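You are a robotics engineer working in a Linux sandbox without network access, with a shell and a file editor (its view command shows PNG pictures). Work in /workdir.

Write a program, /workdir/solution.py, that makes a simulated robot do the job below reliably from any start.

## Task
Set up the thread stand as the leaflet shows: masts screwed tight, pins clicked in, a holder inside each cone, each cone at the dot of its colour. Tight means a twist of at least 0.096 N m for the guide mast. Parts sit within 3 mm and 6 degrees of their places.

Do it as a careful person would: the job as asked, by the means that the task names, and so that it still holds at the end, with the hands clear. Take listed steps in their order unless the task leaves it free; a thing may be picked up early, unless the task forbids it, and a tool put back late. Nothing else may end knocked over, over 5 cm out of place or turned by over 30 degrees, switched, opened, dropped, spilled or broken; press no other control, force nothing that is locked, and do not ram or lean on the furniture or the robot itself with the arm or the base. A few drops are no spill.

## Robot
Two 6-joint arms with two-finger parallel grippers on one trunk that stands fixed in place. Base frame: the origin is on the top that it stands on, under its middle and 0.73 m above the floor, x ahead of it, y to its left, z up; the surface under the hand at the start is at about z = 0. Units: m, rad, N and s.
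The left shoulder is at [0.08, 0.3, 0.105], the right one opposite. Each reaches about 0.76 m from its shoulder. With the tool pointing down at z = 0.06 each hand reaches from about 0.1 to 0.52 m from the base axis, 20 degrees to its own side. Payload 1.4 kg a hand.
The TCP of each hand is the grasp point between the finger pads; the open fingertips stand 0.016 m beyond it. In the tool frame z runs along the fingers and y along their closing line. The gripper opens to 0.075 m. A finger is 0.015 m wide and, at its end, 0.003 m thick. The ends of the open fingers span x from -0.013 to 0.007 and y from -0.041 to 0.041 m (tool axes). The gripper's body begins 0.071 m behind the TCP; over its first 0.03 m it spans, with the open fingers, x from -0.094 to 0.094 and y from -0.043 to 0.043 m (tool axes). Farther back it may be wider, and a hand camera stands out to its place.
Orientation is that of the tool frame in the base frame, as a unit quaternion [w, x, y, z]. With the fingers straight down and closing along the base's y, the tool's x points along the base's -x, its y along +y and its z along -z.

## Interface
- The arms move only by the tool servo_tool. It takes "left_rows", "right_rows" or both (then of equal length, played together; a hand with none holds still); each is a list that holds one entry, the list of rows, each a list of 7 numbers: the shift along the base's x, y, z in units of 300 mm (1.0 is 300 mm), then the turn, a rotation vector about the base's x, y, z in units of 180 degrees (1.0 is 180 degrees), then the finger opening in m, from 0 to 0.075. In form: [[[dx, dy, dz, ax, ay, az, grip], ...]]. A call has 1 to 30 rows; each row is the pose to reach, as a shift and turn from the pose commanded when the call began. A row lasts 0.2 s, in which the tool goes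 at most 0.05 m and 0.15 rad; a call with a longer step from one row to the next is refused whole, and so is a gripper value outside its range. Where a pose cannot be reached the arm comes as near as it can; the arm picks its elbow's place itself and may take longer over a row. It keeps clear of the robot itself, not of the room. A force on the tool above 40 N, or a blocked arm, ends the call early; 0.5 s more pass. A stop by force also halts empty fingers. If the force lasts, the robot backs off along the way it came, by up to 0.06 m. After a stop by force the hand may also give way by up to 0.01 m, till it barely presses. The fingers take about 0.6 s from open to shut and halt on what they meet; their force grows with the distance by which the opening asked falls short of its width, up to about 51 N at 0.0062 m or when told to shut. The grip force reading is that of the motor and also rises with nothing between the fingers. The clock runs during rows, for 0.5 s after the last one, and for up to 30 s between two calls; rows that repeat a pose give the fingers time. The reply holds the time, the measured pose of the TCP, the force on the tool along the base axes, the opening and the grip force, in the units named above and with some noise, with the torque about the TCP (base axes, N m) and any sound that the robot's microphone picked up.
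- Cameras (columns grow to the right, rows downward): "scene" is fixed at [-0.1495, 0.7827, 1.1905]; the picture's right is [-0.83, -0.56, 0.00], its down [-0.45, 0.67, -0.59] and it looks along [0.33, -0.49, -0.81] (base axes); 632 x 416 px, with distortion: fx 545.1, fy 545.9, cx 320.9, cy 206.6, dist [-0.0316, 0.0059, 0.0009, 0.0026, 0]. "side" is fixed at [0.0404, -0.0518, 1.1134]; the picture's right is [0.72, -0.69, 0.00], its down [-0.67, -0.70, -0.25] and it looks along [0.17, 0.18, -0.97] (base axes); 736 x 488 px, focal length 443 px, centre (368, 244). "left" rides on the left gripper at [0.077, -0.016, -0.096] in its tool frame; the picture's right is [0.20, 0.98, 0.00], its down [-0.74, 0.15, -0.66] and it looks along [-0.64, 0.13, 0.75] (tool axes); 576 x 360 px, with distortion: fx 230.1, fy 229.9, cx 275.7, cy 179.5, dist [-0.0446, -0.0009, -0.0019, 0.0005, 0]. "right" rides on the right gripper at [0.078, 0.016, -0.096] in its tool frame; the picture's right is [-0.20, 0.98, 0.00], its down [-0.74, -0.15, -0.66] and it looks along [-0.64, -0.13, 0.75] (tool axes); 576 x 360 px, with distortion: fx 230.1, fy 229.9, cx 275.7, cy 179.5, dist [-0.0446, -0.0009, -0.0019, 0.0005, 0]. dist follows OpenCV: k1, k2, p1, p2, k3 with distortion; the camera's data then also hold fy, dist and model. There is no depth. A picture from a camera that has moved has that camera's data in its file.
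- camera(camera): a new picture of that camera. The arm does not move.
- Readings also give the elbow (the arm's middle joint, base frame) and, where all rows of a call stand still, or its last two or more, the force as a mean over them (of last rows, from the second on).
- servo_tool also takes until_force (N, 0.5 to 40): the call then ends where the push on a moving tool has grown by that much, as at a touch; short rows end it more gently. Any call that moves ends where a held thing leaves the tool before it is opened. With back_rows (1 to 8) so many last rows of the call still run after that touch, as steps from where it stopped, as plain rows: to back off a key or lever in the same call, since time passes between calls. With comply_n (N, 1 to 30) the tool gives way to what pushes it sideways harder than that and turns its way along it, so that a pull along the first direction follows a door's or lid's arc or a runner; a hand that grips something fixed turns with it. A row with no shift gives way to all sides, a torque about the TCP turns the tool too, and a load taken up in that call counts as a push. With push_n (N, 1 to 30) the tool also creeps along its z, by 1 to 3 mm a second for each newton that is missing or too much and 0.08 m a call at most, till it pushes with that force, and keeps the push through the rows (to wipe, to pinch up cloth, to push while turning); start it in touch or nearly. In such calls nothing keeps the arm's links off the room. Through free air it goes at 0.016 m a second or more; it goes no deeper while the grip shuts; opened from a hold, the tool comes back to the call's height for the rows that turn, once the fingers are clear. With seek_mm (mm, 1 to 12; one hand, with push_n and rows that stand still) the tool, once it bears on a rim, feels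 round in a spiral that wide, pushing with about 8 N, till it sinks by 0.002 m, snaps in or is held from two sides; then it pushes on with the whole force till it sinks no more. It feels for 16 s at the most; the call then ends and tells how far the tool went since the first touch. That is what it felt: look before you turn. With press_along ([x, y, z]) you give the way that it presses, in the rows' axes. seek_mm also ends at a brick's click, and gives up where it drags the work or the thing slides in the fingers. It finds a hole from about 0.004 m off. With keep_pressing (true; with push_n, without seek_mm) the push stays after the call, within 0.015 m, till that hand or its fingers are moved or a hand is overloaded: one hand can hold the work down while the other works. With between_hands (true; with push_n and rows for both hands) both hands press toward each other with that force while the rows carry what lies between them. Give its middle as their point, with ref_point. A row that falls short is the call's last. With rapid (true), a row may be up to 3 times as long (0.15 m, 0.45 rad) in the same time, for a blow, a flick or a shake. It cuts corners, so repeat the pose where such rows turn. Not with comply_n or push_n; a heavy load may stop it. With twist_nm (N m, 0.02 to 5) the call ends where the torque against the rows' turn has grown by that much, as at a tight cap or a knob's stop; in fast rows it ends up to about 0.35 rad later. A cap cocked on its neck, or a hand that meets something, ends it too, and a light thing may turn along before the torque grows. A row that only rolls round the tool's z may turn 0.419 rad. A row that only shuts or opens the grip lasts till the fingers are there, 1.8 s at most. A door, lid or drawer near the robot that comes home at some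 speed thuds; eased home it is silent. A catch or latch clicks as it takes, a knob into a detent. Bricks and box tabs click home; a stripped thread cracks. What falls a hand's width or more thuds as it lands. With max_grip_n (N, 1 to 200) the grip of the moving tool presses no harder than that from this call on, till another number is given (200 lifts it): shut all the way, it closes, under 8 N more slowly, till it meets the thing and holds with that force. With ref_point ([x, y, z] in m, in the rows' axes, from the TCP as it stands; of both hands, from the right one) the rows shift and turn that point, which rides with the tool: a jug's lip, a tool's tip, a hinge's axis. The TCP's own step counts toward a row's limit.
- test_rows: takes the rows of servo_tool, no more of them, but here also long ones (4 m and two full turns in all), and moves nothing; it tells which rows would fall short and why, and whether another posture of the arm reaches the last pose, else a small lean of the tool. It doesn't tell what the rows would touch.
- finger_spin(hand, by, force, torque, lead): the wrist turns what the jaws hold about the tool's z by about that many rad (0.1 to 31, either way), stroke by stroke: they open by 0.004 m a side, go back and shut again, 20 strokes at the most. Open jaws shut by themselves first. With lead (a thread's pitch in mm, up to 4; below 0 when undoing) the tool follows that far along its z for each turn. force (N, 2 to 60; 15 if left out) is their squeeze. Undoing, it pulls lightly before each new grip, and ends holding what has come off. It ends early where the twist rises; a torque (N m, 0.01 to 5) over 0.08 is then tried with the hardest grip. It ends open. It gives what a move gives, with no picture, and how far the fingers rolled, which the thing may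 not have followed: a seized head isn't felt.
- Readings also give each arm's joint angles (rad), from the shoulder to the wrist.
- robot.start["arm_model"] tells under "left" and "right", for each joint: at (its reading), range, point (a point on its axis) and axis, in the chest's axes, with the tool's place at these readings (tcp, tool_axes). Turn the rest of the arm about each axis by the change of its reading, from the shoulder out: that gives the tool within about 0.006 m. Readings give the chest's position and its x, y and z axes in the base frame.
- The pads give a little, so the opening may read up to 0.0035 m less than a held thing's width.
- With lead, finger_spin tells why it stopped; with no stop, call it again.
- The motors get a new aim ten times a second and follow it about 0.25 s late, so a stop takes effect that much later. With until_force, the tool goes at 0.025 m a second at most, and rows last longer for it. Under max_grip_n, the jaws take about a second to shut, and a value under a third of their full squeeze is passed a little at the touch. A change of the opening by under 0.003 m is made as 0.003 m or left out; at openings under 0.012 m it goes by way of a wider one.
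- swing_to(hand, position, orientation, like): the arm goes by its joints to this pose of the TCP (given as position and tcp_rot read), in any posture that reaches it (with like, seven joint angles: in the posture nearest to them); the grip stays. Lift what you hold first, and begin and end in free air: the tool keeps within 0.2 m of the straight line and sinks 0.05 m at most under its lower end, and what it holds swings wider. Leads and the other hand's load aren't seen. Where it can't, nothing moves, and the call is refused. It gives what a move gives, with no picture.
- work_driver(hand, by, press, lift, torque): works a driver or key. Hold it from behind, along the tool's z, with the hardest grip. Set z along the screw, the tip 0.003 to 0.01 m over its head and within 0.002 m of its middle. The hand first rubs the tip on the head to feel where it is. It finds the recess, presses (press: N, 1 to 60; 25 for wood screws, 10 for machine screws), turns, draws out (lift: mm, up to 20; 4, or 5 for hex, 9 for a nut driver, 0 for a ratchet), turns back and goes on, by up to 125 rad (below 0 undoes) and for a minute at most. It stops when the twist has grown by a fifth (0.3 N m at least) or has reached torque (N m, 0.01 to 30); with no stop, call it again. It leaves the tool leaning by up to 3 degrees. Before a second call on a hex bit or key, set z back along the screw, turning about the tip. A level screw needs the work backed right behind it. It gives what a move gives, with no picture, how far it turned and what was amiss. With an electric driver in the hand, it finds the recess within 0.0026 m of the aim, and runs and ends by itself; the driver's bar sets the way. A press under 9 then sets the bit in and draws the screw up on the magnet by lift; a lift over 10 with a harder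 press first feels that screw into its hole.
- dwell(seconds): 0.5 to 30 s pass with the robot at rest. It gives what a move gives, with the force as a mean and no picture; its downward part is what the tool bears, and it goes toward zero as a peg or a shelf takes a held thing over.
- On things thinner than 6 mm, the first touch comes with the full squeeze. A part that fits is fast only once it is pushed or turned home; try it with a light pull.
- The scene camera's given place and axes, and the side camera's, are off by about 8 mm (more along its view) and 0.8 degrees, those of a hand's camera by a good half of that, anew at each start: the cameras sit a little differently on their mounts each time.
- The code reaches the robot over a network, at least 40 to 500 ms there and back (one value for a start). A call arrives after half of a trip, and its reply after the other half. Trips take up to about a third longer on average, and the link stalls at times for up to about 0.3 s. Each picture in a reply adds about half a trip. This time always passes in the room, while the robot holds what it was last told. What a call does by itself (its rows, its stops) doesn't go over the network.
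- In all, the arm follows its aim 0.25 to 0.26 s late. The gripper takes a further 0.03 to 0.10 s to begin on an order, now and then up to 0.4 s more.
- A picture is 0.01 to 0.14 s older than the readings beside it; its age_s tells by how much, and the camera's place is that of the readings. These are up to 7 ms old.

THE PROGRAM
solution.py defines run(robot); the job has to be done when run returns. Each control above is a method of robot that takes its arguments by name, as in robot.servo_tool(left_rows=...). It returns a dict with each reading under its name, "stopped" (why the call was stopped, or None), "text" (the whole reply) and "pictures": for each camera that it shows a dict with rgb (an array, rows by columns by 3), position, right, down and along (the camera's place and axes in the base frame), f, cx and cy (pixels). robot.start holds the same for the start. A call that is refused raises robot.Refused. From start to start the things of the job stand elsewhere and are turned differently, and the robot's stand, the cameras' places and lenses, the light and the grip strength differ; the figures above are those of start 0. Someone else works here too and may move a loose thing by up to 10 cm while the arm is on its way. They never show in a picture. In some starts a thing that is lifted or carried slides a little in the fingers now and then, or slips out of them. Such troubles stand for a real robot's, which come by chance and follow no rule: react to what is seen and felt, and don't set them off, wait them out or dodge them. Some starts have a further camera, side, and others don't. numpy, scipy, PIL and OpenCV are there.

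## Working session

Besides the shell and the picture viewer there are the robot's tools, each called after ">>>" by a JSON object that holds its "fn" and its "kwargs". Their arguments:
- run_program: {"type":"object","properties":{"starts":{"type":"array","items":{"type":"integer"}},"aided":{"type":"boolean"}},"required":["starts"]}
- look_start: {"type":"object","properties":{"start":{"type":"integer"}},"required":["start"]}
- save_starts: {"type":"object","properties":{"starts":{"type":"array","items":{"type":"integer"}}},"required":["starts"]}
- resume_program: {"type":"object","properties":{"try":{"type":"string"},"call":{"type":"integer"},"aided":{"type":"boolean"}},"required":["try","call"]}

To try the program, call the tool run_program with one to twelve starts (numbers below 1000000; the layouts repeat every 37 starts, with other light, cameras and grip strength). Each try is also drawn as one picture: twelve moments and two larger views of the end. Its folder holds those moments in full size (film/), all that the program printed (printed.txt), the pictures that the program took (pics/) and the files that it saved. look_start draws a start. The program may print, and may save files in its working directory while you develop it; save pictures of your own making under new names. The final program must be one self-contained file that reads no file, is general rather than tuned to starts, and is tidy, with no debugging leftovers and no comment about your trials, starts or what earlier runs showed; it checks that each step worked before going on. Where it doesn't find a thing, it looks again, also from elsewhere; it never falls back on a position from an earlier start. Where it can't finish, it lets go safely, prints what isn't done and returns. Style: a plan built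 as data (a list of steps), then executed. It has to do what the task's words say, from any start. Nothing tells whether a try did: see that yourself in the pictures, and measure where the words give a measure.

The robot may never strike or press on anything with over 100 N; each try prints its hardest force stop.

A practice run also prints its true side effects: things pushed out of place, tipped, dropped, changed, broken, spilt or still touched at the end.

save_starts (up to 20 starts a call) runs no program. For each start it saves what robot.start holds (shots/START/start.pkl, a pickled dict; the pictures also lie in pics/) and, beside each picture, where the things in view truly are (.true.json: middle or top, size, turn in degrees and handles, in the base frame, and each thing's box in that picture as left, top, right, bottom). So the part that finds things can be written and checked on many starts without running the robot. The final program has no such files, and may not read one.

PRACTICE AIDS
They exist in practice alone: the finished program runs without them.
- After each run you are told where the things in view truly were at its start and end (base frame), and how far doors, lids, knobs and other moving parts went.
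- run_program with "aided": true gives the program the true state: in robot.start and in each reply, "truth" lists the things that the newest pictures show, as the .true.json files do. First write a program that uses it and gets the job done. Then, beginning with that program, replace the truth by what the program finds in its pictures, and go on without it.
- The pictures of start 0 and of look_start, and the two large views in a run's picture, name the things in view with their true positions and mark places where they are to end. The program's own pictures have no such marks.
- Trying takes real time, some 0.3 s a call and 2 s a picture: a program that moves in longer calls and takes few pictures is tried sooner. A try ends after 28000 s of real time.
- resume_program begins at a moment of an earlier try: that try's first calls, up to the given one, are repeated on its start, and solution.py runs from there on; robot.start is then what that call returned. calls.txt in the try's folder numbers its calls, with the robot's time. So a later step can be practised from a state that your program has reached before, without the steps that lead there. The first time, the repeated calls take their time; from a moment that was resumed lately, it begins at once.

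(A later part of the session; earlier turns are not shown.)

```bash
cd /workdir; mkdir -p tmp; cat > tmp/mont.py <<'E'
import pickle, numpy as np, cv2, sys
def load(s): return pickle.load(open(f'/workdir/shots/{s}/start.pkl','rb'))
d=load(0)
for c in ['side','scene']:
    im=d['pictures'][c]['rgb']
    im=cv2.resize(im,None,fx=2.5,fy=2.5,interpolation=cv2.INTER_CUBIC)
    cv2.imwrite(f'/workdir/tmp/s0_{c}.png',im[:,:,::-1])
E
python3 tmp/mont.py
python3 - <<'E'
import json
for s in range(40):
    t=json.load(open(f'/workdir/shots/{s}/pics/000_scene.true.json'))['things']
    print('---',s)
    names=sorted(set(x['name'] for x in t))
    for n in names:
        print('  ',n,[ (tuple(x['centre']),x['yaw'] if 'cone' not in n else '',x['tilt']) for x in t if x['name']==n], set(tuple(x['size']) for x in t if x['name']==n))
E
```

```text
--- 0
   cone holder [((0.165, -0.173, 0.023), '', 0), ((0.183, -0.247, 0.023), '', 0), ((0.121, -0.381, 0.018), '', 24), ((0.25, -0.235, 0.023), '', 0), ((0.277, -0.291, 0.023), '', 0)] {(0.026, 0.026, 0.028)}
   spool pin [((0.39, -0.185, 0.043), -90.0, 0), ((0.39, -0.23, 0.043), -90.0, 0), ((0.39, -0.275, 0.043), -90.0, 0), ((0.39, -0.32, 0.043), -90.0, 0)] {(0.008, 0.008, 0.068)}
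   thread cone [((0.399, 0.301, 0.052), '', 0), ((0.246, 0.478, 0.052), '', 0), ((0.2, 0.312, 0.052), '', 0), ((0.53, 0.403, 0.02), '', 95), ((0.313, 0.329, 0.052), '', 0)] {(0.048, 0.048, 0.085)}
   thread guide bar [((0.36, 0.04, 0.021), -90.0, 0)] {(0.33, 0.016, 0.008)}
   thread stand base [((0.24, 0.04, 0.025), -90.0, 0)] {(0.36, 0.12, 0.032)}
--- 1
   cone holder [((0.006, -0.077, 0.014), '', 0), ((0.164, -0.183, 0.023), '', 0), ((0.192, -0.249, 0.023), '', 0), ((0.261, -0.115, 0.023), '', 0), ((0.271, -0.173, 0.023), '', 0)] {(0.026, 0.026, 0.028)}
   spool pin [((0.392, -0.089, 0.043), -90.0, 0), ((0.392, -0.134, 0.043), -90.0, 0), ((0.392, -0.179, 0.043), -90.0, 0), ((0.392, -0.224, 0.043), -90.0, 0)] {(0.008, 0.008, 0.068)}
   thread cone [((0.385, 0.435, 0.052), '', 0), ((0.197, 0.522, 0.052), '', 0), ((0.218, 0.381, 0.052), '', 0), ((0.539, 0.524, 0.02), '', 95), ((0.303, 0.451, 0.052), '', 0)] {(0.048, 0.048, 0.085)}
   thread guide bar [((0.362, 0.136, 0.021), -90.0, 0)] {(0.33, 0.016, 0.008)}
   thread stand base [((0.242, 0.136, 0.025), -90.0, 0)] {(0.36, 0.12, 0.032)}
--- 2
   cone holder [((0.14, -0.121, 0.014), '', 0), ((0.068, -0.164, 0.014), '', 0), ((0.172, -0.336, 0.018), '', 25), ((0.317, -0.16, 0.023), '', 0), ((0.31, -0.206, 0.023), '', 0)] {(0.026, 0.026, 0.028)}
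   spool pin [((0.44, -0.135, 0.043), -90.0, 0), ((0.44, -0.18, 0.043), -90.0, 0), ((0.44, -0.225, 0.043), -90.0, 0), ((0.44, -0.27, 0.043), -90.0, 0)] {(0.008, 0.008, 0.068)}
   thread cone [((0.465, 0.328, 0.052), '', 0), ((0.193, 0.444, 0.052), '', 0), ((0.24, 0.332, 0.052), '', 0), ((0.436, 0.424, 0.052), '', 0), ((0.337, 0.351, 0.052), '', 0)] {(0.048, 0.048, 0.085)}
   thread guide bar [((0.41, 0.09, 0.021), -90.0, 0)] {(0.33, 0.016, 0.008)}
   thread stand base [((0.29, 0.09, 0.025), -90.0, 0)] {(0.36, 0.12, 0.032)}
--- 3
   cone holder [((0.052, -0.423, 0.014), '', 0), ((0.249, -0.545, 0.023), '', 0), ((0.046, -0.525, 0.014), '', 0), ((0.336, -0.471, 0.023), '', 0), ((0.322, -0.553, 0.023), '', 0)] {(0.026, 0.026, 0.028)}
   spool pin [((0.44, -0.435, 0.043), -90.0, 0), ((0.44, -0.48, 0.043), -90.0, 0), ((0.44, -0.525, 0.043), -90.0, 0), ((0.44, -0.57, 0.043), -90.0, 0)] {(0.008, 0.008, 0.068)}
   thread cone [((0.436, 0.046, 0.052), '', 0), ((0.186, 0.128, 0.052), '', 0), ((0.238, 0.035, 0.052), '', 0), ((0.439, 0.216, 0.052), '', 0), ((0.333, 0.085, 0.052), '', 0)] {(0.048, 0.048, 0.085)}
   thread guide bar [((0.41, -0.21, 0.021), -90.0, 0)] {(0.33, 0.016, 0.008)}
   thread stand base [((0.29, -0.21, 0.025), -90.0, 0)] {(0.36, 0.12, 0.032)}
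--- 4
   cone holder [((0.14, -0.406, 0.014), '', 0), ((0.215, -0.451, 0.023), '', 0), ((0.074, -0.507, 0.014), '', 0), ((0.337, -0.398, 0.023), '', 0), ((0.355, -0.484, 0.023), '', 0)] {(0.026, 0.026, 0.028)}
   spool pin [((0.44, -0.335, 0.043), -90.0, 0), ((0.44, -0.38, 0.043), -90.0, 0), ((0.44, -0.425, 0.043), -90.0, 0), ((0.44, -0.47, 0.043), -90.0, 0)] {(0.008, 0.008, 0.068)}
   thread cone [((0.4, 0.115, 0.052), '', 0), ((0.253, 0.271, 0.052), '', 0), ((0.277, 0.12, 0.052), '', 0), ((0.511, 0.242, 0.052), '', 0), ((0.382, 0.193, 0.052), '', 0)] {(0.048, 0.048, 0.085)}
   thread guide bar [((0.41, -0.11, 0.021), -90.0, 0)] {(0.33, 0.016, 0.008)}
   thread stand base [((0.29, -0.11, 0.025), -90.0, 0)] {(0.36, 0.12, 0.032)}
--- 5
   cone holder [((0.138, -0.167, 0.014), '', 0), ((0.005, -0.19, 0.014), '', 0), ((0.201, -0.284, 0.023), '', 0), ((0.303, -0.155, 0.023), '', 0), ((0.33, -0.26, 0.023), '', 0)] {(0.026, 0.026, 0.028)}
   spool pin [((0.44, -0.135, 0.043), -90.0, 0), ((0.44, -0.18, 0.043), -90.0, 0), ((0.44, -0.225, 0.043), -90.0, 0), ((0.44, -0.27, 0.043), -90.0, 0)] {(0.008, 0.008, 0.068)}
   thread cone [((0.469, 0.322, 0.052), '', 0), ((0.233, 0.46, 0.052), '', 0), ((0.253, 0.318, 0.052), '', 0), ((0.568, 0.486, 0.02), '', 95), ((0.337, 0.432, 0.052), '', 0)] {(0.048, 0.048, 0.085)}
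   thread guide bar [((0.41, 0.09, 0.021), -90.0, 0)] {(0.33, 0.016, 0.008)}
   thread stand base [((0.29, 0.09, 0.025), -90.0, 0)] {(0.36, 0.12, 0.032)}
--- 6
   cone holder [((0.126, -0.219, 0.014), '', 0), ((0.197, -0.283, 0.023), '', 0), ((0.24, -0.345, 0.023), '', 0), ((0.301, -0.21, 0.023), '', 0), ((0.354, -0.315, 0.023), '', 0)] {(0.026, 0.026, 0.028)}
   spool pin [((0.44, -0.185, 0.043), -90.0, 0), ((0.44, -0.23, 0.043), -90.0, 0), ((0.44, -0.275, 0.043), -90.0, 0), ((0.44, -0.32, 0.043), -90.0, 0)] {(0.008, 0.008, 0.068)}
   thread cone [((0.473, 0.303, 0.052), '', 0), ((0.121, 0.461, 0.02), '', 95), ((0.265, 0.285, 0.052), '', 0), ((0.437, 0.382, 0.052), '', 0), ((0.302, 0.357, 0.052), '', 0)] {(0.048, 0.048, 0.085)}
   thread guide bar [((0.41, 0.04, 0.021), -90.0, 0)] {(0.33, 0.016, 0.008)}
   thread stand base [((0.29, 0.04, 0.025), -90.0, 0)] {(0.36, 0.12, 0.032)}
--- 7
   cone holder [((0.081, -0.162, 0.014), '', 0), ((0.256, -0.252, 0.023), '', 0), ((0.254, -0.337, 0.023), '', 0), ((0.33, -0.19, 0.023), '', 0), ((0.317, -0.277, 0.023), '', 0)] {(0.026, 0.026, 0.028)}
   spool pin [((0.44, -0.135, 0.043), -90.0, 0), ((0.44, -0.18, 0.043), -90.0, 0), ((0.44, -0.225, 0.043), -90.0, 0), ((0.44, -0.27, 0.043), -90.0, 0)] {(0.008, 0.008, 0.068)}
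   thread cone [((0.429, 0.365, 0.052), '', 0), ((0.265, 0.468, 0.052), '', 0), ((0.291, 0.34, 0.052), '', 0), ((0.583, 0.477, 0.02), '', 95), ((0.35, 0.405, 0.052), '', 0)] {(0.048, 0.048, 0.085)}
   thread guide bar [((0.41, 0.09, 0.021), -90.0, 0)] {(0.33, 0.016, 0.008)}
   thread stand base [((0.29, 0.09, 0.025), -90.0, 0)] {(0.36, 0.12, 0.032)}
--- 8
   cone holder [((0.091, -0.111, 0.014), '', 0), ((0.24, -0.125, 0.023), '', 0), ((0.198, -0.223, 0.023), '', 0), ((0.313, -0.066, 0.023), '', 0), ((0.314, -0.195, 0.023), '', 0)] {(0.026, 0.026, 0.028)}
   spool pin [((0.44, -0.035, 0.043), -90.0, 0), ((0.44, -0.08, 0.043), -90.0, 0), ((0.44, -0.125, 0.043), -90.0, 0), ((0.44, -0.17, 0.043), -90.0, 0)] {(0.008, 0.008, 0.068)}
   thread cone [((0.456, 0.412, 0.052), '', 0), ((0.236, 0.575, 0.052), '', 0), ((0.272, 0.494, 0.052), '', 0), ((0.408, 0.696, 0.02), '', 95), ((0.354, 0.547, 0.052), '', 0)] {(0.048, 0.048, 0.085)}
   thread guide bar [((0.41, 0.19, 0.021), -90.0, 0)] {(0.33, 0.016, 0.008)}
   thread stand base [((0.258, 0.257, 0.025), 92.0, 0)] {(0.36, 0.12, 0.032)}
--- 9
   cone holder [((0.104, -0.19, 0.011), '', 96), ((0.176, -0.257, 0.023), '', 0), ((0.204, -0.326, 0.023), '', 0), ((0.301, -0.169, 0.023), '', 0), ((0.277, -0.251, 0.023), '', 0)] {(0.026, 0.026, 0.028)}
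   spool pin [((0.387, -0.14, 0.043), -90.0, 0), ((0.386, -0.185, 0.043), -90.0, 0), ((0.386, -0.23, 0.043), -90.0, 0), ((0.386, -0.275, 0.043), -90.0, 0)] {(0.008, 0.008, 0.068)}
   thread cone [((0.401, 0.386, 0.052), '', 0), ((0.112, 0.458, 0.047), '', 15), ((0.204, 0.38, 0.052), '', 0), ((0.384, 0.475, 0.052), '', 0), ((0.303, 0.437, 0.052), '', 0)] {(0.048, 0.048, 0.085)}
   thread guide bar [((0.358, 0.085, 0.021), -90.0, 0)] {(0.33, 0.016, 0.008)}
   thread stand base [((0.201, 0.067, 0.025), -89.0, 0)] {(0.36, 0.12, 0.032)}
--- 10
   cone holder [((0.219, -0.392, 0.023), '', 0), ((0.11, -0.458, 0.014), '', 0), ((0.237, -0.522, 0.023), '', 0), ((0.344, -0.378, 0.023), '', 0), ((0.336, -0.491, 0.023), '', 0)] {(0.026, 0.026, 0.028)}
   spool pin [((0.44, -0.335, 0.043), -90.0, 0), ((0.44, -0.38, 0.043), -90.0, 0), ((0.44, -0.425, 0.043), -90.0, 0), ((0.44, -0.47, 0.043), -90.0, 0)] {(0.008, 0.008, 0.068)}
   thread cone [((0.462, 0.162, 0.052), '', 0), ((0.259, 0.223, 0.052), '', 0), ((0.24, 0.143, 0.052), '', 0), ((0.39, 0.3, 0.052), '', 0), ((0.353, 0.185, 0.052), '', 0)] {(0.048, 0.048, 0.085)}
   thread guide bar [((0.41, -0.11, 0.021), -90.0, 0)] {(0.33, 0.016, 0.008)}
   thread stand base [((0.29, -0.11, 0.025), -90.0, 0)] {(0.36, 0.12, 0.032)}
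--- 11
   cone holder [((0.204, -0.37, 0.023), '', 0), ((0.234, -0.426, 0.023), '', 0), ((0.036, -0.463, 0.014), '', 0), ((0.303, -0.371, 0.023), '', 0), ((0.3, -0.484, 0.023), '', 0)] {(0.026, 0.026, 0.028)}
   spool pin [((0.435, -0.338, 0.043), -91.0, 0), ((0.435, -0.383, 0.043), -91.0, 0), ((0.434, -0.428, 0.043), -91.0, 0), ((0.433, -0.473, 0.043), -91.0, 0)] {(0.008, 0.008, 0.068)}
   thread cone [((0.409, 0.127, 0.052), '', 0), ((0.221, 0.251, 0.052), '', 0), ((0.238, 0.133, 0.052), '', 0), ((0.455, 0.313, 0.052), '', 0), ((0.307, 0.18, 0.052), '', 0)] {(0.048, 0.048, 0.085)}
   thread guide bar [((0.408, -0.113, 0.021), -91.0, 0)] {(0.33, 0.016, 0.008)}
   thread stand base [((0.288, -0.111, 0.025), -91.0, 0)] {(0.36, 0.12, 0.032)}
--- 12
   cone holder [((0.117, -0.201, 0.014), '', 0), ((0.226, -0.25, 0.023), '', 0), ((0.133, -0.389, 0.014), '', 0), ((0.322, -0.217, 0.023), '', 0), ((0.308, -0.31, 0.023), '', 0)] {(0.026, 0.026, 0.028)}
   spool pin [((0.44, -0.185, 0.043), -90.0, 0), ((0.44, -0.23, 0.043), -90.0, 0), ((0.44, -0.275, 0.043), -90.0, 0), ((0.44, -0.32, 0.043), -90.0, 0)] {(0.008, 0.008, 0.068)}
   thread cone [((0.396, 0.262, 0.052), '', 0), ((0.291, 0.422, 0.052), '', 0), ((0.269, 0.325, 0.052), '', 0), ((0.417, 0.428, 0.052), '', 0), ((0.35, 0.355, 0.052), '', 0)] {(0.048, 0.048, 0.085)}
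   thread guide bar [((0.41, 0.04, 0.021), -90.0, 0)] {(0.33, 0.016, 0.008)}
   thread stand base [((0.29, 0.04, 0.025), -90.0, 0)] {(0.36, 0.12, 0.032)}
--- 13
   cone holder [((0.255, -0.165, 0.023), '', 0), ((0.104, -0.131, 0.014), '', 0), ((0.192, -0.283, 0.023), '', 0), ((0.319, -0.177, 0.023), '', 0), ((0.347, -0.233, 0.023), '', 0)] {(0.026, 0.026, 0.028)}
   spool pin [((0.44, -0.135, 0.043), -90.0, 0), ((0.44, -0.18, 0.043), -90.0, 0), ((0.44, -0.225, 0.043), -90.0, 0), ((0.44, -0.27, 0.043), -90.0, 0)] {(0.008, 0.008, 0.068)}
   thread cone [((0.514, 0.374, 0.052), '', 0), ((0.224, 0.438, 0.052), '', 0), ((0.269, 0.325, 0.052), '', 0), ((0.501, 0.501, 0.052), '', 0), ((0.35, 0.405, 0.052), '', 0)] {(0.048, 0.048, 0.085)}
   thread guide bar [((0.41, 0.09, 0.021), -90.0, 0)] {(0.33, 0.016, 0.008)}
   thread stand base [((0.29, 0.09, 0.025), -90.0, 0)] {(0.36, 0.12, 0.032)}
--- 14
   cone holder [((0.157, -0.488, 0.014), '', 0), ((0.24, -0.525, 0.023), '', 0), ((0.063, -0.611, 0.014), '', 0), ((0.33, -0.49, 0.023), '', 0), ((0.333, -0.541, 0.023), '', 0)] {(0.026, 0.026, 0.028)}
   spool pin [((0.44, -0.435, 0.043), -90.0, 0), ((0.44, -0.48, 0.043), -90.0, 0), ((0.44, -0.525, 0.043), -90.0, 0), ((0.44, -0.57, 0.043), -90.0, 0)] {(0.008, 0.008, 0.068)}
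   thread cone [((0.5, 0.069, 0.052), '', 0), ((0.222, 0.198, 0.052), '', 0), ((0.272, 0.041, 0.052), '', 0), ((0.465, 0.202, 0.052), '', 0), ((0.335, 0.156, 0.052), '', 0)] {(0.048, 0.048, 0.085)}
   thread guide bar [((0.41, -0.21, 0.021), -90.0, 0)] {(0.33, 0.016, 0.008)}
   thread stand base [((0.29, -0.21, 0.025), -90.0, 0)] {(0.36, 0.12, 0.032)}
--- 15
   cone holder [((0.156, -0.229, 0.011), '', 96), ((0.236, -0.284, 0.023), '', 0), ((0.255, -0.381, 0.023), '', 0), ((0.339, -0.223, 0.023), '', 0), ((0.321, -0.276, 0.023), '', 0)] {(0.026, 0.026, 0.028)}
   spool pin [((0.436, -0.201, 0.043), -88.0, 0), ((0.437, -0.246, 0.043), -88.0, 0), ((0.439, -0.291, 0.043), -88.0, 0), ((0.44, -0.336, 0.043), -88.0, 0)] {(0.008, 0.008, 0.068)}
   thread cone [((0.434, 0.339, 0.052), '', 0), ((0.19, 0.512, 0.02), '', 95), ((0.222, 0.268, 0.052), '', 0), ((0.449, 0.427, 0.052), '', 0), ((0.317, 0.37, 0.052), '', 0)] {(0.048, 0.048, 0.085)}
   thread guide bar [((0.4, 0.023, 0.021), -88.0, 0)] {(0.33, 0.016, 0.008)}
   thread stand base [((0.28, 0.019, 0.025), -88.0, 0)] {(0.36, 0.12, 0.032)}
--- 16
   cone holder [((0.12, -0.138, 0.014), '', 0), ((0.217, -0.201, 0.023), '', 0), ((0.241, -0.256, 0.023), '', 0), ((0.33, -0.19, 0.023), '', 0), ((0.33, -0.26, 0.023), '', 0)] {(0.026, 0.026, 0.028)}
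   spool pin [((0.44, -0.135, 0.043), -90.0, 0), ((0.44, -0.18, 0.043), -90.0, 0), ((0.44, -0.225, 0.043), -90.0, 0), ((0.44, -0.27, 0.043), -90.0, 0)] {(0.008, 0.008, 0.068)}
   thread cone [((0.478, 0.37, 0.052), '', 0), ((0.284, 0.529, 0.052), '', 0), ((0.244, 0.36, 0.052), '', 0), ((0.584, 0.457, 0.02), '', 95), ((0.335, 0.412, 0.052), '', 0)] {(0.048, 0.048, 0.085)}
   thread guide bar [((0.41, 0.09, 0.021), -90.0, 0)] {(0.33, 0.016, 0.008)}
   thread stand base [((0.29, 0.09, 0.025), -90.0, 0)] {(0.36, 0.12, 0.032)}
--- 17
   cone holder [((0.105, -0.15, 0.014), '', 0), ((0.205, -0.221, 0.023), '', 0), ((0.153, -0.241, 0.023), '', 0), ((0.28, -0.19, 0.023), '', 0), ((0.253, -0.278, 0.023), '', 0)] {(0.026, 0.026, 0.028)}
   spool pin [((0.39, -0.135, 0.043), -90.0, 0), ((0.39, -0.18, 0.043), -90.0, 0), ((0.39, -0.225, 0.043), -90.0, 0), ((0.39, -0.27, 0.043), -90.0, 0)] {(0.008, 0.008, 0.068)}
   thread cone [((0.44, 0.317, 0.052), '', 0), ((0.145, 0.482, 0.052), '', 0), ((0.219, 0.373, 0.052), '', 0), ((0.429, 0.493, 0.052), '', 0), ((0.296, 0.42, 0.052), '', 0)] {(0.048, 0.048, 0.085)}
   thread guide bar [((0.36, 0.09, 0.021), -90.0, 0)] {(0.33, 0.016, 0.008)}
   thread stand base [((0.24, 0.09, 0.025), -90.0, 0)] {(0.36, 0.12, 0.032)}
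--- 18
   cone holder [((0.074, -0.071, 0.014), '', 0), ((0.175, -0.204, 0.023), '', 0), ((0.144, -0.258, 0.023), '', 0), ((0.277, -0.12, 0.023), '', 0), ((0.282, -0.238, 0.023), '', 0)] {(0.026, 0.026, 0.028)}
   spool pin [((0.39, -0.085, 0.043), -90.0, 0), ((0.39, -0.13, 0.043), -90.0, 0), ((0.39, -0.175, 0.043), -90.0, 0), ((0.39, -0.22, 0.043), -90.0, 0)] {(0.008, 0.008, 0.068)}
   thread cone [((0.427, 0.426, 0.052), '', 0), ((0.144, 0.545, 0.052), '', 0), ((0.192, 0.426, 0.052), '', 0), ((0.412, 0.579, 0.052), '', 0), ((0.326, 0.449, 0.052), '', 0)] {(0.048, 0.048, 0.085)}
   thread guide bar [((0.36, 0.14, 0.021), -90.0, 0)] {(0.33, 0.016, 0.008)}
   thread stand base [((0.24, 0.14, 0.025), -90.0, 0)] {(0.36, 0.12, 0.032)}
--- 19
   cone holder [((0.042, -0.102, 0.014), '', 0), ((0.165, -0.169, 0.023), '', 0), ((-0.036, -0.134, 0.014), '', 0), ((0.278, -0.119, 0.023), '', 0), ((0.268, -0.201, 0.023), '', 0)] {(0.026, 0.026, 0.028)}
   spool pin [((0.39, -0.085, 0.043), -90.0, 0), ((0.39, -0.13, 0.043), -90.0, 0), ((0.39, -0.175, 0.043), -90.0, 0), ((0.39, -0.22, 0.043), -90.0, 0)] {(0.008, 0.008, 0.068)}
   thread cone [((0.357, 0.412, 0.052), '', 0), ((0.19, 0.642, 0.02), '', 95), ((0.213, 0.42, 0.052), '', 0), ((0.448, 0.529, 0.052), '', 0), ((0.333, 0.505, 0.052), '', 0)] {(0.048, 0.048, 0.085)}
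   thread guide bar [((0.36, 0.14, 0.021), -90.0, 0)] {(0.33, 0.016, 0.008)}
   thread stand base [((0.24, 0.14, 0.025), -90.0, 0)] {(0.36, 0.12, 0.032)}
--- 20
   cone holder [((0.258, -0.178, 0.023), '', 0), ((0.201, -0.225, 0.023), '', 0), ((0.14, -0.27, 0.014), '', 0), ((0.347, -0.155, 0.023), '', 0), ((0.353, -0.248, 0.023), '', 0)] {(0.026, 0.026, 0.028)}
   spool pin [((0.44, -0.135, 0.043), -90.0, 0), ((0.44, -0.18, 0.043), -90.0, 0), ((0.44, -0.225, 0.043), -90.0, 0), ((0.44, -0.27, 0.043), -90.0, 0)] {(0.008, 0.008, 0.068)}
   thread cone [((0.48, 0.332, 0.052), '', 0), ((0.198, 0.501, 0.052), '', 0), ((0.239, 0.33, 0.052), '', 0), ((0.443, 0.503, 0.052), '', 0), ((0.363, 0.381, 0.052), '', 0)] {(0.048, 0.048, 0.085)}
   thread guide bar [((0.41, 0.09, 0.021), -90.0, 0)] {(0.33, 0.016, 0.008)}
   thread stand base [((0.293, 0.072, 0.025), 96.0, 0)] {(0.36, 0.12, 0.032)}
--- 21
   cone holder [((0.194, -0.246, 0.023), '', 0), ((0.245, -0.32, 0.023), '', 0), ((0.209, -0.438, 0.023), '', 0), ((0.317, -0.305, 0.023), '', 0), ((0.304, -0.367, 0.023), '', 0)] {(0.026, 0.026, 0.028)}
   spool pin [((0.428, -0.253, 0.043), -92.0, 0), ((0.427, -0.298, 0.043), -92.0, 0), ((0.426, -0.343, 0.043), -92.0, 0), ((0.425, -0.388, 0.043), -92.0, 0)] {(0.008, 0.008, 0.068)}
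   thread cone [((0.503, 0.25, 0.052), '', 0), ((0.24, 0.383, 0.052), '', 0), ((0.296, 0.213, 0.052), '', 0), ((0.501, 0.393, 0.052), '', 0), ((0.327, 0.295, 0.052), '', 0)] {(0.048, 0.048, 0.085)}
   thread guide bar [((0.405, -0.027, 0.021), -92.0, 0)] {(0.33, 0.016, 0.008)}
   thread stand base [((0.254, -0.012, 0.025), 85.0, 0)] {(0.36, 0.12, 0.032)}
--- 22
   cone holder [((0.218, -0.363, 0.023), '', 0), ((0.154, -0.39, 0.014), '', 0), ((0.05, -0.445, 0.014), '', 0), ((0.303, -0.381, 0.023), '', 0), ((0.317, -0.466, 0.023), '', 0)] {(0.026, 0.026, 0.028)}
   spool pin [((0.44, -0.335, 0.043), -90.0, 0), ((0.44, -0.38, 0.043), -90.0, 0), ((0.44, -0.425, 0.043), -90.0, 0), ((0.44, -0.47, 0.043), -90.0, 0)] {(0.008, 0.008, 0.068)}
   thread cone [((0.497, 0.172, 0.052), '', 0), ((0.29, 0.286, 0.052), '', 0), ((0.239, 0.124, 0.052), '', 0), ((0.457, 0.393, 0.02), '', 95), ((0.362, 0.192, 0.052), '', 0)] {(0.048, 0.048, 0.085)}
   thread guide bar [((0.41, -0.11, 0.021), -90.0, 0)] {(0.33, 0.016, 0.008)}
   thread stand base [((0.29, -0.11, 0.025), -90.0, 0)] {(0.36, 0.12, 0.032)}
--- 23
   cone holder [((0.024, -0.148, 0.014), '', 0), ((0.191, -0.214, 0.023), '', 0), ((0.148, -0.323, 0.023), '', 0), ((0.277, -0.199, 0.023), '', 0), ((0.262, -0.287, 0.023), '', 0)] {(0.026, 0.026, 0.028)}
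   spool pin [((0.388, -0.146, 0.043), -91.0, 0), ((0.388, -0.191, 0.043), -91.0, 0), ((0.387, -0.236, 0.043), -91.0, 0), ((0.386, -0.281, 0.043), -91.0, 0)] {(0.008, 0.008, 0.068)}
   thread cone [((0.408, 0.347, 0.052), '', 0), ((0.146, 0.453, 0.052), '', 0), ((0.224, 0.345, 0.052), '', 0), ((0.366, 0.589, 0.02), '', 95), ((0.307, 0.395, 0.052), '', 0)] {(0.048, 0.048, 0.085)}
   thread guide bar [((0.362, 0.079, 0.021), -91.0, 0)] {(0.33, 0.016, 0.008)}
   thread stand base [((0.242, 0.081, 0.025), -91.0, 0)] {(0.36, 0.12, 0.032)}
--- 24
   cone holder [((0.195, -0.399, 0.023), '', 0), ((0.24, -0.425, 0.023), '', 0), ((0.078, -0.449, 0.014), '', 0), ((0.33, -0.39, 0.023), '', 0), ((0.31, -0.435, 0.023), '', 0)] {(0.026, 0.026, 0.028)}
   spool pin [((0.44, -0.335, 0.043), -90.0, 0), ((0.44, -0.38, 0.043), -90.0, 0), ((0.44, -0.425, 0.043), -90.0, 0), ((0.44, -0.47, 0.043), -90.0, 0)] {(0.008, 0.008, 0.068)}
   thread cone [((0.453, 0.131, 0.052), '', 0), ((0.119, 0.119, 0.043), '', 0), ((0.241, 0.154, 0.052), '', 0), ((0.425, 0.224, 0.052), '', 0), ((0.324, 0.191, 0.052), '', 0)] {(0.048, 0.048, 0.085)}
   thread guide bar [((0.41, -0.11, 0.021), -90.0, 0)] {(0.33, 0.016, 0.008)}
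   thread stand base [((0.29, -0.11, 0.025), -90.0, 0)] {(0.36, 0.12, 0.032)}
--- 25
   cone holder [((0.169, -0.124, 0.014), '', 0), ((0.204, -0.186, 0.023), '', 0), ((0.254, -0.209, 0.023), '', 0), ((0.352, -0.107, 0.023), '', 0), ((0.316, -0.244, 0.023), '', 0)] {(0.026, 0.026, 0.028)}
   spool pin [((0.44, -0.085, 0.043), -90.0, 0), ((0.44, -0.13, 0.043), -90.0, 0), ((0.44, -0.175, 0.043), -90.0, 0), ((0.44, -0.22, 0.043), -90.0, 0)] {(0.008, 0.008, 0.068)}
   thread cone [((0.474, 0.416, 0.052), '', 0), ((0.219, 0.516, 0.052), '', 0), ((0.256, 0.422, 0.052), '', 0), ((0.417, 0.559, 0.052), '', 0), ((0.35, 0.455, 0.052), '', 0)] {(0.048, 0.048, 0.085)}
   thread guide bar [((0.41, 0.14, 0.021), -90.0, 0)] {(0.33, 0.016, 0.008)}
   thread stand base [((0.29, 0.14, 0.025), -90.0, 0)] {(0.36, 0.12, 0.032)}
--- 26
   cone holder [((0.197, -0.131, 0.023), '', 0), ((0.24, -0.175, 0.023), '', 0), ((0.198, -0.287, 0.023), '', 0), ((0.352, -0.138, 0.023), '', 0), ((0.348, -0.219, 0.023), '', 0)] {(0.026, 0.026, 0.028)}
   spool pin [((0.44, -0.085, 0.043), -90.0, 0), ((0.44, -0.13, 0.043), -90.0, 0), ((0.44, -0.175, 0.043), -90.0, 0), ((0.44, -0.22, 0.043), -90.0, 0)] {(0.008, 0.008, 0.068)}
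   thread cone [((0.577, 0.406, 0.02), '', 95), ((0.273, 0.509, 0.052), '', 0), ((0.237, 0.416, 0.052), '', 0), ((0.425, 0.503, 0.052), '', 0), ((0.35, 0.455, 0.052), '', 0)] {(0.048, 0.048, 0.085)}
   thread guide bar [((0.41, 0.14, 0.021), -90.0, 0)] {(0.33, 0.016, 0.008)}
   thread stand base [((0.244, 0.13, 0.025), 90.0, 0)] {(0.36, 0.12, 0.032)}
--- 27
   cone holder [((0.108, -0.187, 0.014), '', 0), ((0.2, -0.242, 0.023), '', 0), ((0.201, -0.295, 0.023), '', 0), ((0.325, -0.202, 0.023), '', 0), ((0.312, -0.301, 0.023), '', 0)] {(0.026, 0.026, 0.028)}
   spool pin [((0.435, -0.147, 0.043), -90.0, 0), ((0.435, -0.192, 0.043), -90.0, 0), ((0.435, -0.237, 0.043), -90.0, 0), ((0.435, -0.282, 0.043), -90.0, 0)] {(0.008, 0.008, 0.068)}
   thread cone [((0.477, 0.351, 0.052), '', 0), ((0.212, 0.429, 0.052), '', 0), ((0.294, 0.317, 0.052), '', 0), ((0.495, 0.447, 0.052), '', 0), ((0.362, 0.4, 0.052), '', 0)] {(0.048, 0.048, 0.085)}
   thread guide bar [((0.405, 0.078, 0.021), -90.0, 0)] {(0.33, 0.016, 0.008)}
   thread stand base [((0.285, 0.078, 0.025), -90.0, 0)] {(0.36, 0.12, 0.032)}
--- 28
   cone holder [((0.056, -0.135, 0.014), '', 0), ((0.133, -0.155, 0.014), '', 0), ((0.17, -0.323, 0.012), '', 96), ((0.313, -0.206, 0.023), '', 0), ((0.317, -0.268, 0.023), '', 0)] {(0.026, 0.026, 0.028)}
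   spool pin [((0.449, -0.146, 0.043), -90.0, 0), ((0.449, -0.191, 0.043), -90.0, 0), ((0.449, -0.236, 0.043), -90.0, 0), ((0.449, -0.281, 0.043), -90.0, 0)] {(0.008, 0.008, 0.068)}
   thread cone [((0.453, 0.334, 0.052), '', 0), ((0.209, 0.49, 0.052), '', 0), ((0.272, 0.324, 0.052), '', 0), ((0.478, 0.482, 0.052), '', 0), ((0.369, 0.439, 0.052), '', 0)] {(0.048, 0.048, 0.085)}
   thread guide bar [((0.418, 0.079, 0.021), -90.0, 0)] {(0.33, 0.016, 0.008)}
   thread stand base [((0.298, 0.079, 0.025), -90.0, 0)] {(0.36, 0.12, 0.032)}
--- 29
   cone holder [((0.107, -0.403, 0.014), '', 0), ((0.222, -0.421, 0.023), '', 0), ((0.205, -0.509, 0.023), '', 0), ((0.305, -0.412, 0.023), '', 0), ((0.33, -0.46, 0.023), '', 0)] {(0.026, 0.026, 0.028)}
   spool pin [((0.44, -0.335, 0.043), -90.0, 0), ((0.44, -0.38, 0.043), -90.0, 0), ((0.44, -0.425, 0.043), -90.0, 0), ((0.44, -0.47, 0.043), -90.0, 0)] {(0.008, 0.008, 0.068)}
   thread cone [((0.483, 0.147, 0.052), '', 0), ((0.222, 0.233, 0.052), '', 0), ((0.243, 0.152, 0.052), '', 0), ((0.45, 0.311, 0.052), '', 0), ((0.353, 0.182, 0.052), '', 0)] {(0.048, 0.048, 0.085)}
   thread guide bar [((0.41, -0.11, 0.021), -90.0, 0)] {(0.33, 0.016, 0.008)}
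   thread stand base [((0.29, -0.11, 0.025), -90.0, 0)] {(0.36, 0.12, 0.032)}
--- 30
   cone holder [((0.158, -0.351, 0.011), '', 96), ((0.24, -0.425, 0.023), '', 0), ((0.05, -0.497, 0.014), '', 0), ((0.341, -0.36, 0.023), '', 0), ((0.33, -0.46, 0.023), '', 0)] {(0.026, 0.026, 0.028)}
   spool pin [((0.44, -0.335, 0.043), -90.0, 0), ((0.44, -0.38, 0.043), -90.0, 0), ((0.44, -0.425, 0.043), -90.0, 0), ((0.44, -0.47, 0.043), -90.0, 0)] {(0.008, 0.008, 0.068)}
   thread cone [((0.452, 0.184, 0.052), '', 0), ((0.255, 0.401, 0.02), '', 95), ((0.276, 0.119, 0.052), '', 0), ((0.395, 0.28, 0.052), '', 0), ((0.328, 0.204, 0.052), '', 0)] {(0.048, 0.048, 0.085)}
   thread guide bar [((0.41, -0.11, 0.021), -90.0, 0)] {(0.33, 0.016, 0.008)}
   thread stand base [((0.29, -0.11, 0.025), -90.0, 0)] {(0.36, 0.12, 0.032)}
--- 31
   cone holder [((0.209, -0.239, 0.023), '', 0), ((0.161, -0.264, 0.023), '', 0), ((0.171, -0.385, 0.023), '', 0), ((0.264, -0.214, 0.023), '', 0), ((0.268, -0.321, 0.023), '', 0)] {(0.026, 0.026, 0.028)}
   spool pin [((0.395, -0.193, 0.043), -89.0, 0), ((0.396, -0.238, 0.043), -89.0, 0), ((0.397, -0.283, 0.043), -89.0, 0), ((0.398, -0.328, 0.043), -89.0, 0)] {(0.008, 0.008, 0.068)}
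   thread cone [((0.524, 0.331, 0.02), '', 95), ((0.187, 0.43, 0.052), '', 0), ((0.226, 0.288, 0.052), '', 0), ((0.356, 0.451, 0.052), '', 0), ((0.267, 0.398, 0.052), '', 0)] {(0.048, 0.048, 0.085)}
   thread guide bar [((0.36, 0.032, 0.021), -89.0, 0)] {(0.33, 0.016, 0.008)}
   thread stand base [((0.241, 0.029, 0.025), -89.0, 0)] {(0.36, 0.12, 0.032)}
--- 32
   cone holder [((0.12, -0.151, 0.014), '', 0), ((0.21, -0.24, 0.023), '', 0), ((0.208, -0.305, 0.023), '', 0), ((0.332, -0.158, 0.023), '', 0), ((0.35, -0.288, 0.023), '', 0)] {(0.026, 0.026, 0.028)}
   spool pin [((0.443, -0.134, 0.043), -90.0, 0), ((0.443, -0.179, 0.043), -90.0, 0), ((0.443, -0.224, 0.043), -90.0, 0), ((0.443, -0.269, 0.043), -90.0, 0)] {(0.008, 0.008, 0.068)}
   thread cone [((0.411, 0.325, 0.052), '', 0), ((0.121, 0.511, 0.02), '', 95), ((0.246, 0.357, 0.052), '', 0), ((0.456, 0.442, 0.052), '', 0), ((0.323, 0.416, 0.052), '', 0)] {(0.048, 0.048, 0.085)}
   thread guide bar [((0.412, 0.091, 0.021), -90.0, 0)] {(0.33, 0.016, 0.008)}
   thread stand base [((0.292, 0.091, 0.025), -90.0, 0)] {(0.36, 0.12, 0.032)}
--- 33
   cone holder [((0.192, -0.192, 0.023), '', 0), ((0.084, -0.147, 0.014), '', 0), ((0.196, -0.298, 0.023), '', 0), ((0.302, -0.208, 0.023), '', 0), ((0.33, -0.26, 0.023), '', 0)] {(0.026, 0.026, 0.028)}
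   spool pin [((0.44, -0.135, 0.043), -90.0, 0), ((0.44, -0.18, 0.043), -90.0, 0), ((0.44, -0.225, 0.043), -90.0, 0), ((0.44, -0.27, 0.043), -90.0, 0)] {(0.008, 0.008, 0.068)}
   thread cone [((0.456, 0.351, 0.052), '', 0), ((0.215, 0.594, 0.02), '', 95), ((0.279, 0.399, 0.052), '', 0), ((0.441, 0.453, 0.052), '', 0), ((0.355, 0.427, 0.052), '', 0)] {(0.048, 0.048, 0.085)}
   thread guide bar [((0.41, 0.09, 0.021), -90.0, 0)] {(0.33, 0.016, 0.008)}
   thread stand base [((0.29, 0.09, 0.025), -90.0, 0)] {(0.36, 0.12, 0.032)}
--- 34
   cone holder [((0.154, -0.346, 0.014), '', 0), ((0.24, -0.425, 0.023), '', 0), ((0.062, -0.467, 0.014), '', 0), ((0.327, -0.363, 0.023), '', 0), ((0.327, -0.486, 0.023), '', 0)] {(0.026, 0.026, 0.028)}
   spool pin [((0.44, -0.335, 0.043), -90.0, 0), ((0.44, -0.38, 0.043), -90.0, 0), ((0.44, -0.425, 0.043), -90.0, 0), ((0.44, -0.47, 0.043), -90.0, 0)] {(0.008, 0.008, 0.068)}
   thread cone [((0.424, 0.174, 0.052), '', 0), ((0.213, 0.226, 0.052), '', 0), ((0.265, 0.135, 0.052), '', 0), ((0.457, 0.264, 0.052), '', 0), ((0.35, 0.205, 0.052), '', 0)] {(0.048, 0.048, 0.085)}
   thread guide bar [((0.41, -0.11, 0.021), -90.0, 0)] {(0.33, 0.016, 0.008)}
   thread stand base [((0.253, -0.106, 0.025), 67.0, 0)] {(0.36, 0.12, 0.032)}
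--- 35
   cone holder [((0.245, -0.14, 0.023), '', 0), ((0.1, -0.127, 0.014), '', 0), ((0.221, -0.336, 0.023), '', 0), ((0.33, -0.19, 0.023), '', 0), ((0.317, -0.246, 0.023), '', 0)] {(0.026, 0.026, 0.028)}
   spool pin [((0.44, -0.135, 0.043), -90.0, 0), ((0.44, -0.18, 0.043), -90.0, 0), ((0.44, -0.225, 0.043), -90.0, 0), ((0.44, -0.27, 0.043), -90.0, 0)] {(0.008, 0.008, 0.068)}
   thread cone [((0.452, 0.335, 0.052), '', 0), ((0.23, 0.6, 0.02), '', 95), ((0.27, 0.316, 0.052), '', 0), ((0.468, 0.504, 0.052), '', 0), ((0.345, 0.381, 0.052), '', 0)] {(0.048, 0.048, 0.085)}
   thread guide bar [((0.41, 0.09, 0.021), -90.0, 0)] {(0.33, 0.016, 0.008)}
   thread stand base [((0.298, 0.082, 0.025), -100.0, 0)] {(0.36, 0.12, 0.032)}
--- 36
   cone holder [((0.191, -0.195, 0.023), '', 0), ((0.251, -0.211, 0.023), '', 0), ((0.203, -0.278, 0.023), '', 0), ((0.311, -0.208, 0.023), '', 0), ((0.304, -0.279, 0.023), '', 0)] {(0.026, 0.026, 0.028)}
   spool pin [((0.44, -0.135, 0.043), -90.0, 0), ((0.44, -0.18, 0.043), -90.0, 0), ((0.44, -0.225, 0.043), -90.0, 0), ((0.44, -0.27, 0.043), -90.0, 0)] {(0.008, 0.008, 0.068)}
   thread cone [((0.499, 0.355, 0.052), '', 0), ((0.142, 0.459, 0.043), '', 0), ((0.265, 0.335, 0.052), '', 0), ((0.398, 0.476, 0.052), '', 0), ((0.337, 0.372, 0.052), '', 0)] {(0.048, 0.048, 0.085)}
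   thread guide bar [((0.41, 0.09, 0.021), -90.0, 0)] {(0.33, 0.016, 0.008)}
   thread stand base [((0.266, 0.052, 0.025), -74.0, 0)] {(0.36, 0.12, 0.032)}
--- 37
   cone holder [((0.165, -0.173, 0.023), '', 0), ((0.183, -0.247, 0.023), '', 0), ((0.121, -0.381, 0.018), '', 24), ((0.25, -0.235, 0.023), '', 0), ((0.277, -0.291, 0.023), '', 0)] {(0.026, 0.026, 0.028)}
   spool pin [((0.39, -0.185, 0.043), -90.0, 0), ((0.39, -0.23, 0.043), -90.0, 0), ((0.39, -0.275, 0.043), -90.0, 0), ((0.39, -0.32, 0.043), -90.0, 0)] {(0.008, 0.008, 0.068)}
   thread cone [((0.399, 0.301, 0.052), '', 0), ((0.246, 0.478, 0.052), '', 0), ((0.2, 0.312, 0.052), '', 0), ((0.53, 0.403, 0.02), '', 95), ((0.313, 0.329, 0.052), '', 0)] {(0.048, 0.048, 0.085)}
   thread guide bar [((0.36, 0.04, 0.021), -90.0, 0)] {(0.33, 0.016, 0.008)}
   thread stand base [((0.24, 0.04, 0.025), -90.0, 0)] {(0.36, 0.12, 0.032)}
--- 38
   cone holder [((0.006, -0.077, 0.014), '', 0), ((0.164, -0.183, 0.023), '', 0), ((0.192, -0.249, 0.023), '', 0), ((0.261, -0.115, 0.023), '', 0), ((0.271, -0.173, 0.023), '', 0)] {(0.026, 0.026, 0.028)}
   spool pin [((0.392, -0.089, 0.043), -90.0, 0), ((0.392, -0.134, 0.043), -90.0, 0), ((0.392, -0.179, 0.043), -90.0, 0), ((0.392, -0.224, 0.043), -90.0, 0)] {(0.008, 0.008, 0.068)}
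   thread cone [((0.385, 0.435, 0.052), '', 0), ((0.197, 0.522, 0.052), '', 0), ((0.218, 0.381, 0.052), '', 0), ((0.539, 0.524, 0.02), '', 95), ((0.303, 0.451, 0.052), '', 0)] {(0.048, 0.048, 0.085)}
   thread guide bar [((0.362, 0.136, 0.021), -90.0, 0)] {(0.33, 0.016, 0.008)}
   thread stand base [((0.242, 0.136, 0.025), -90.0, 0)] {(0.36, 0.12, 0.032)}
--- 39
   cone holder [((0.14, -0.121, 0.014), '', 0), ((0.068, -0.164, 0.014), '', 0), ((0.172, -0.336, 0.018), '', 25), ((0.317, -0.16, 0.023), '', 0), ((0.31, -0.206, 0.023), '', 0)] {(0.026, 0.026, 0.028)}
   spool pin [((0.44, -0.135, 0.043), -90.0, 0), ((0.44, -0.18, 0.043), -90.0, 0), ((0.44, -0.225, 0.043), -90.0, 0), ((0.44, -0.27, 0.043), -90.0, 0)] {(0.008, 0.008, 0.068)}
   thread cone [((0.465, 0.328, 0.052), '', 0), ((0.193, 0.444, 0.052), '', 0), ((0.24, 0.332, 0.052), '', 0), ((0.436, 0.424, 0.052), '', 0), ((0.337, 0.351, 0.052), '', 0)] {(0.048, 0.048, 0.085)}
   thread guide bar [((0.41, 0.09, 0.021), -90.0, 0)] {(0.33, 0.016, 0.008)}
   thread stand base [((0.29, 0.09, 0.025), -90.0, 0)] {(0.36, 0.12, 0.032)}
```

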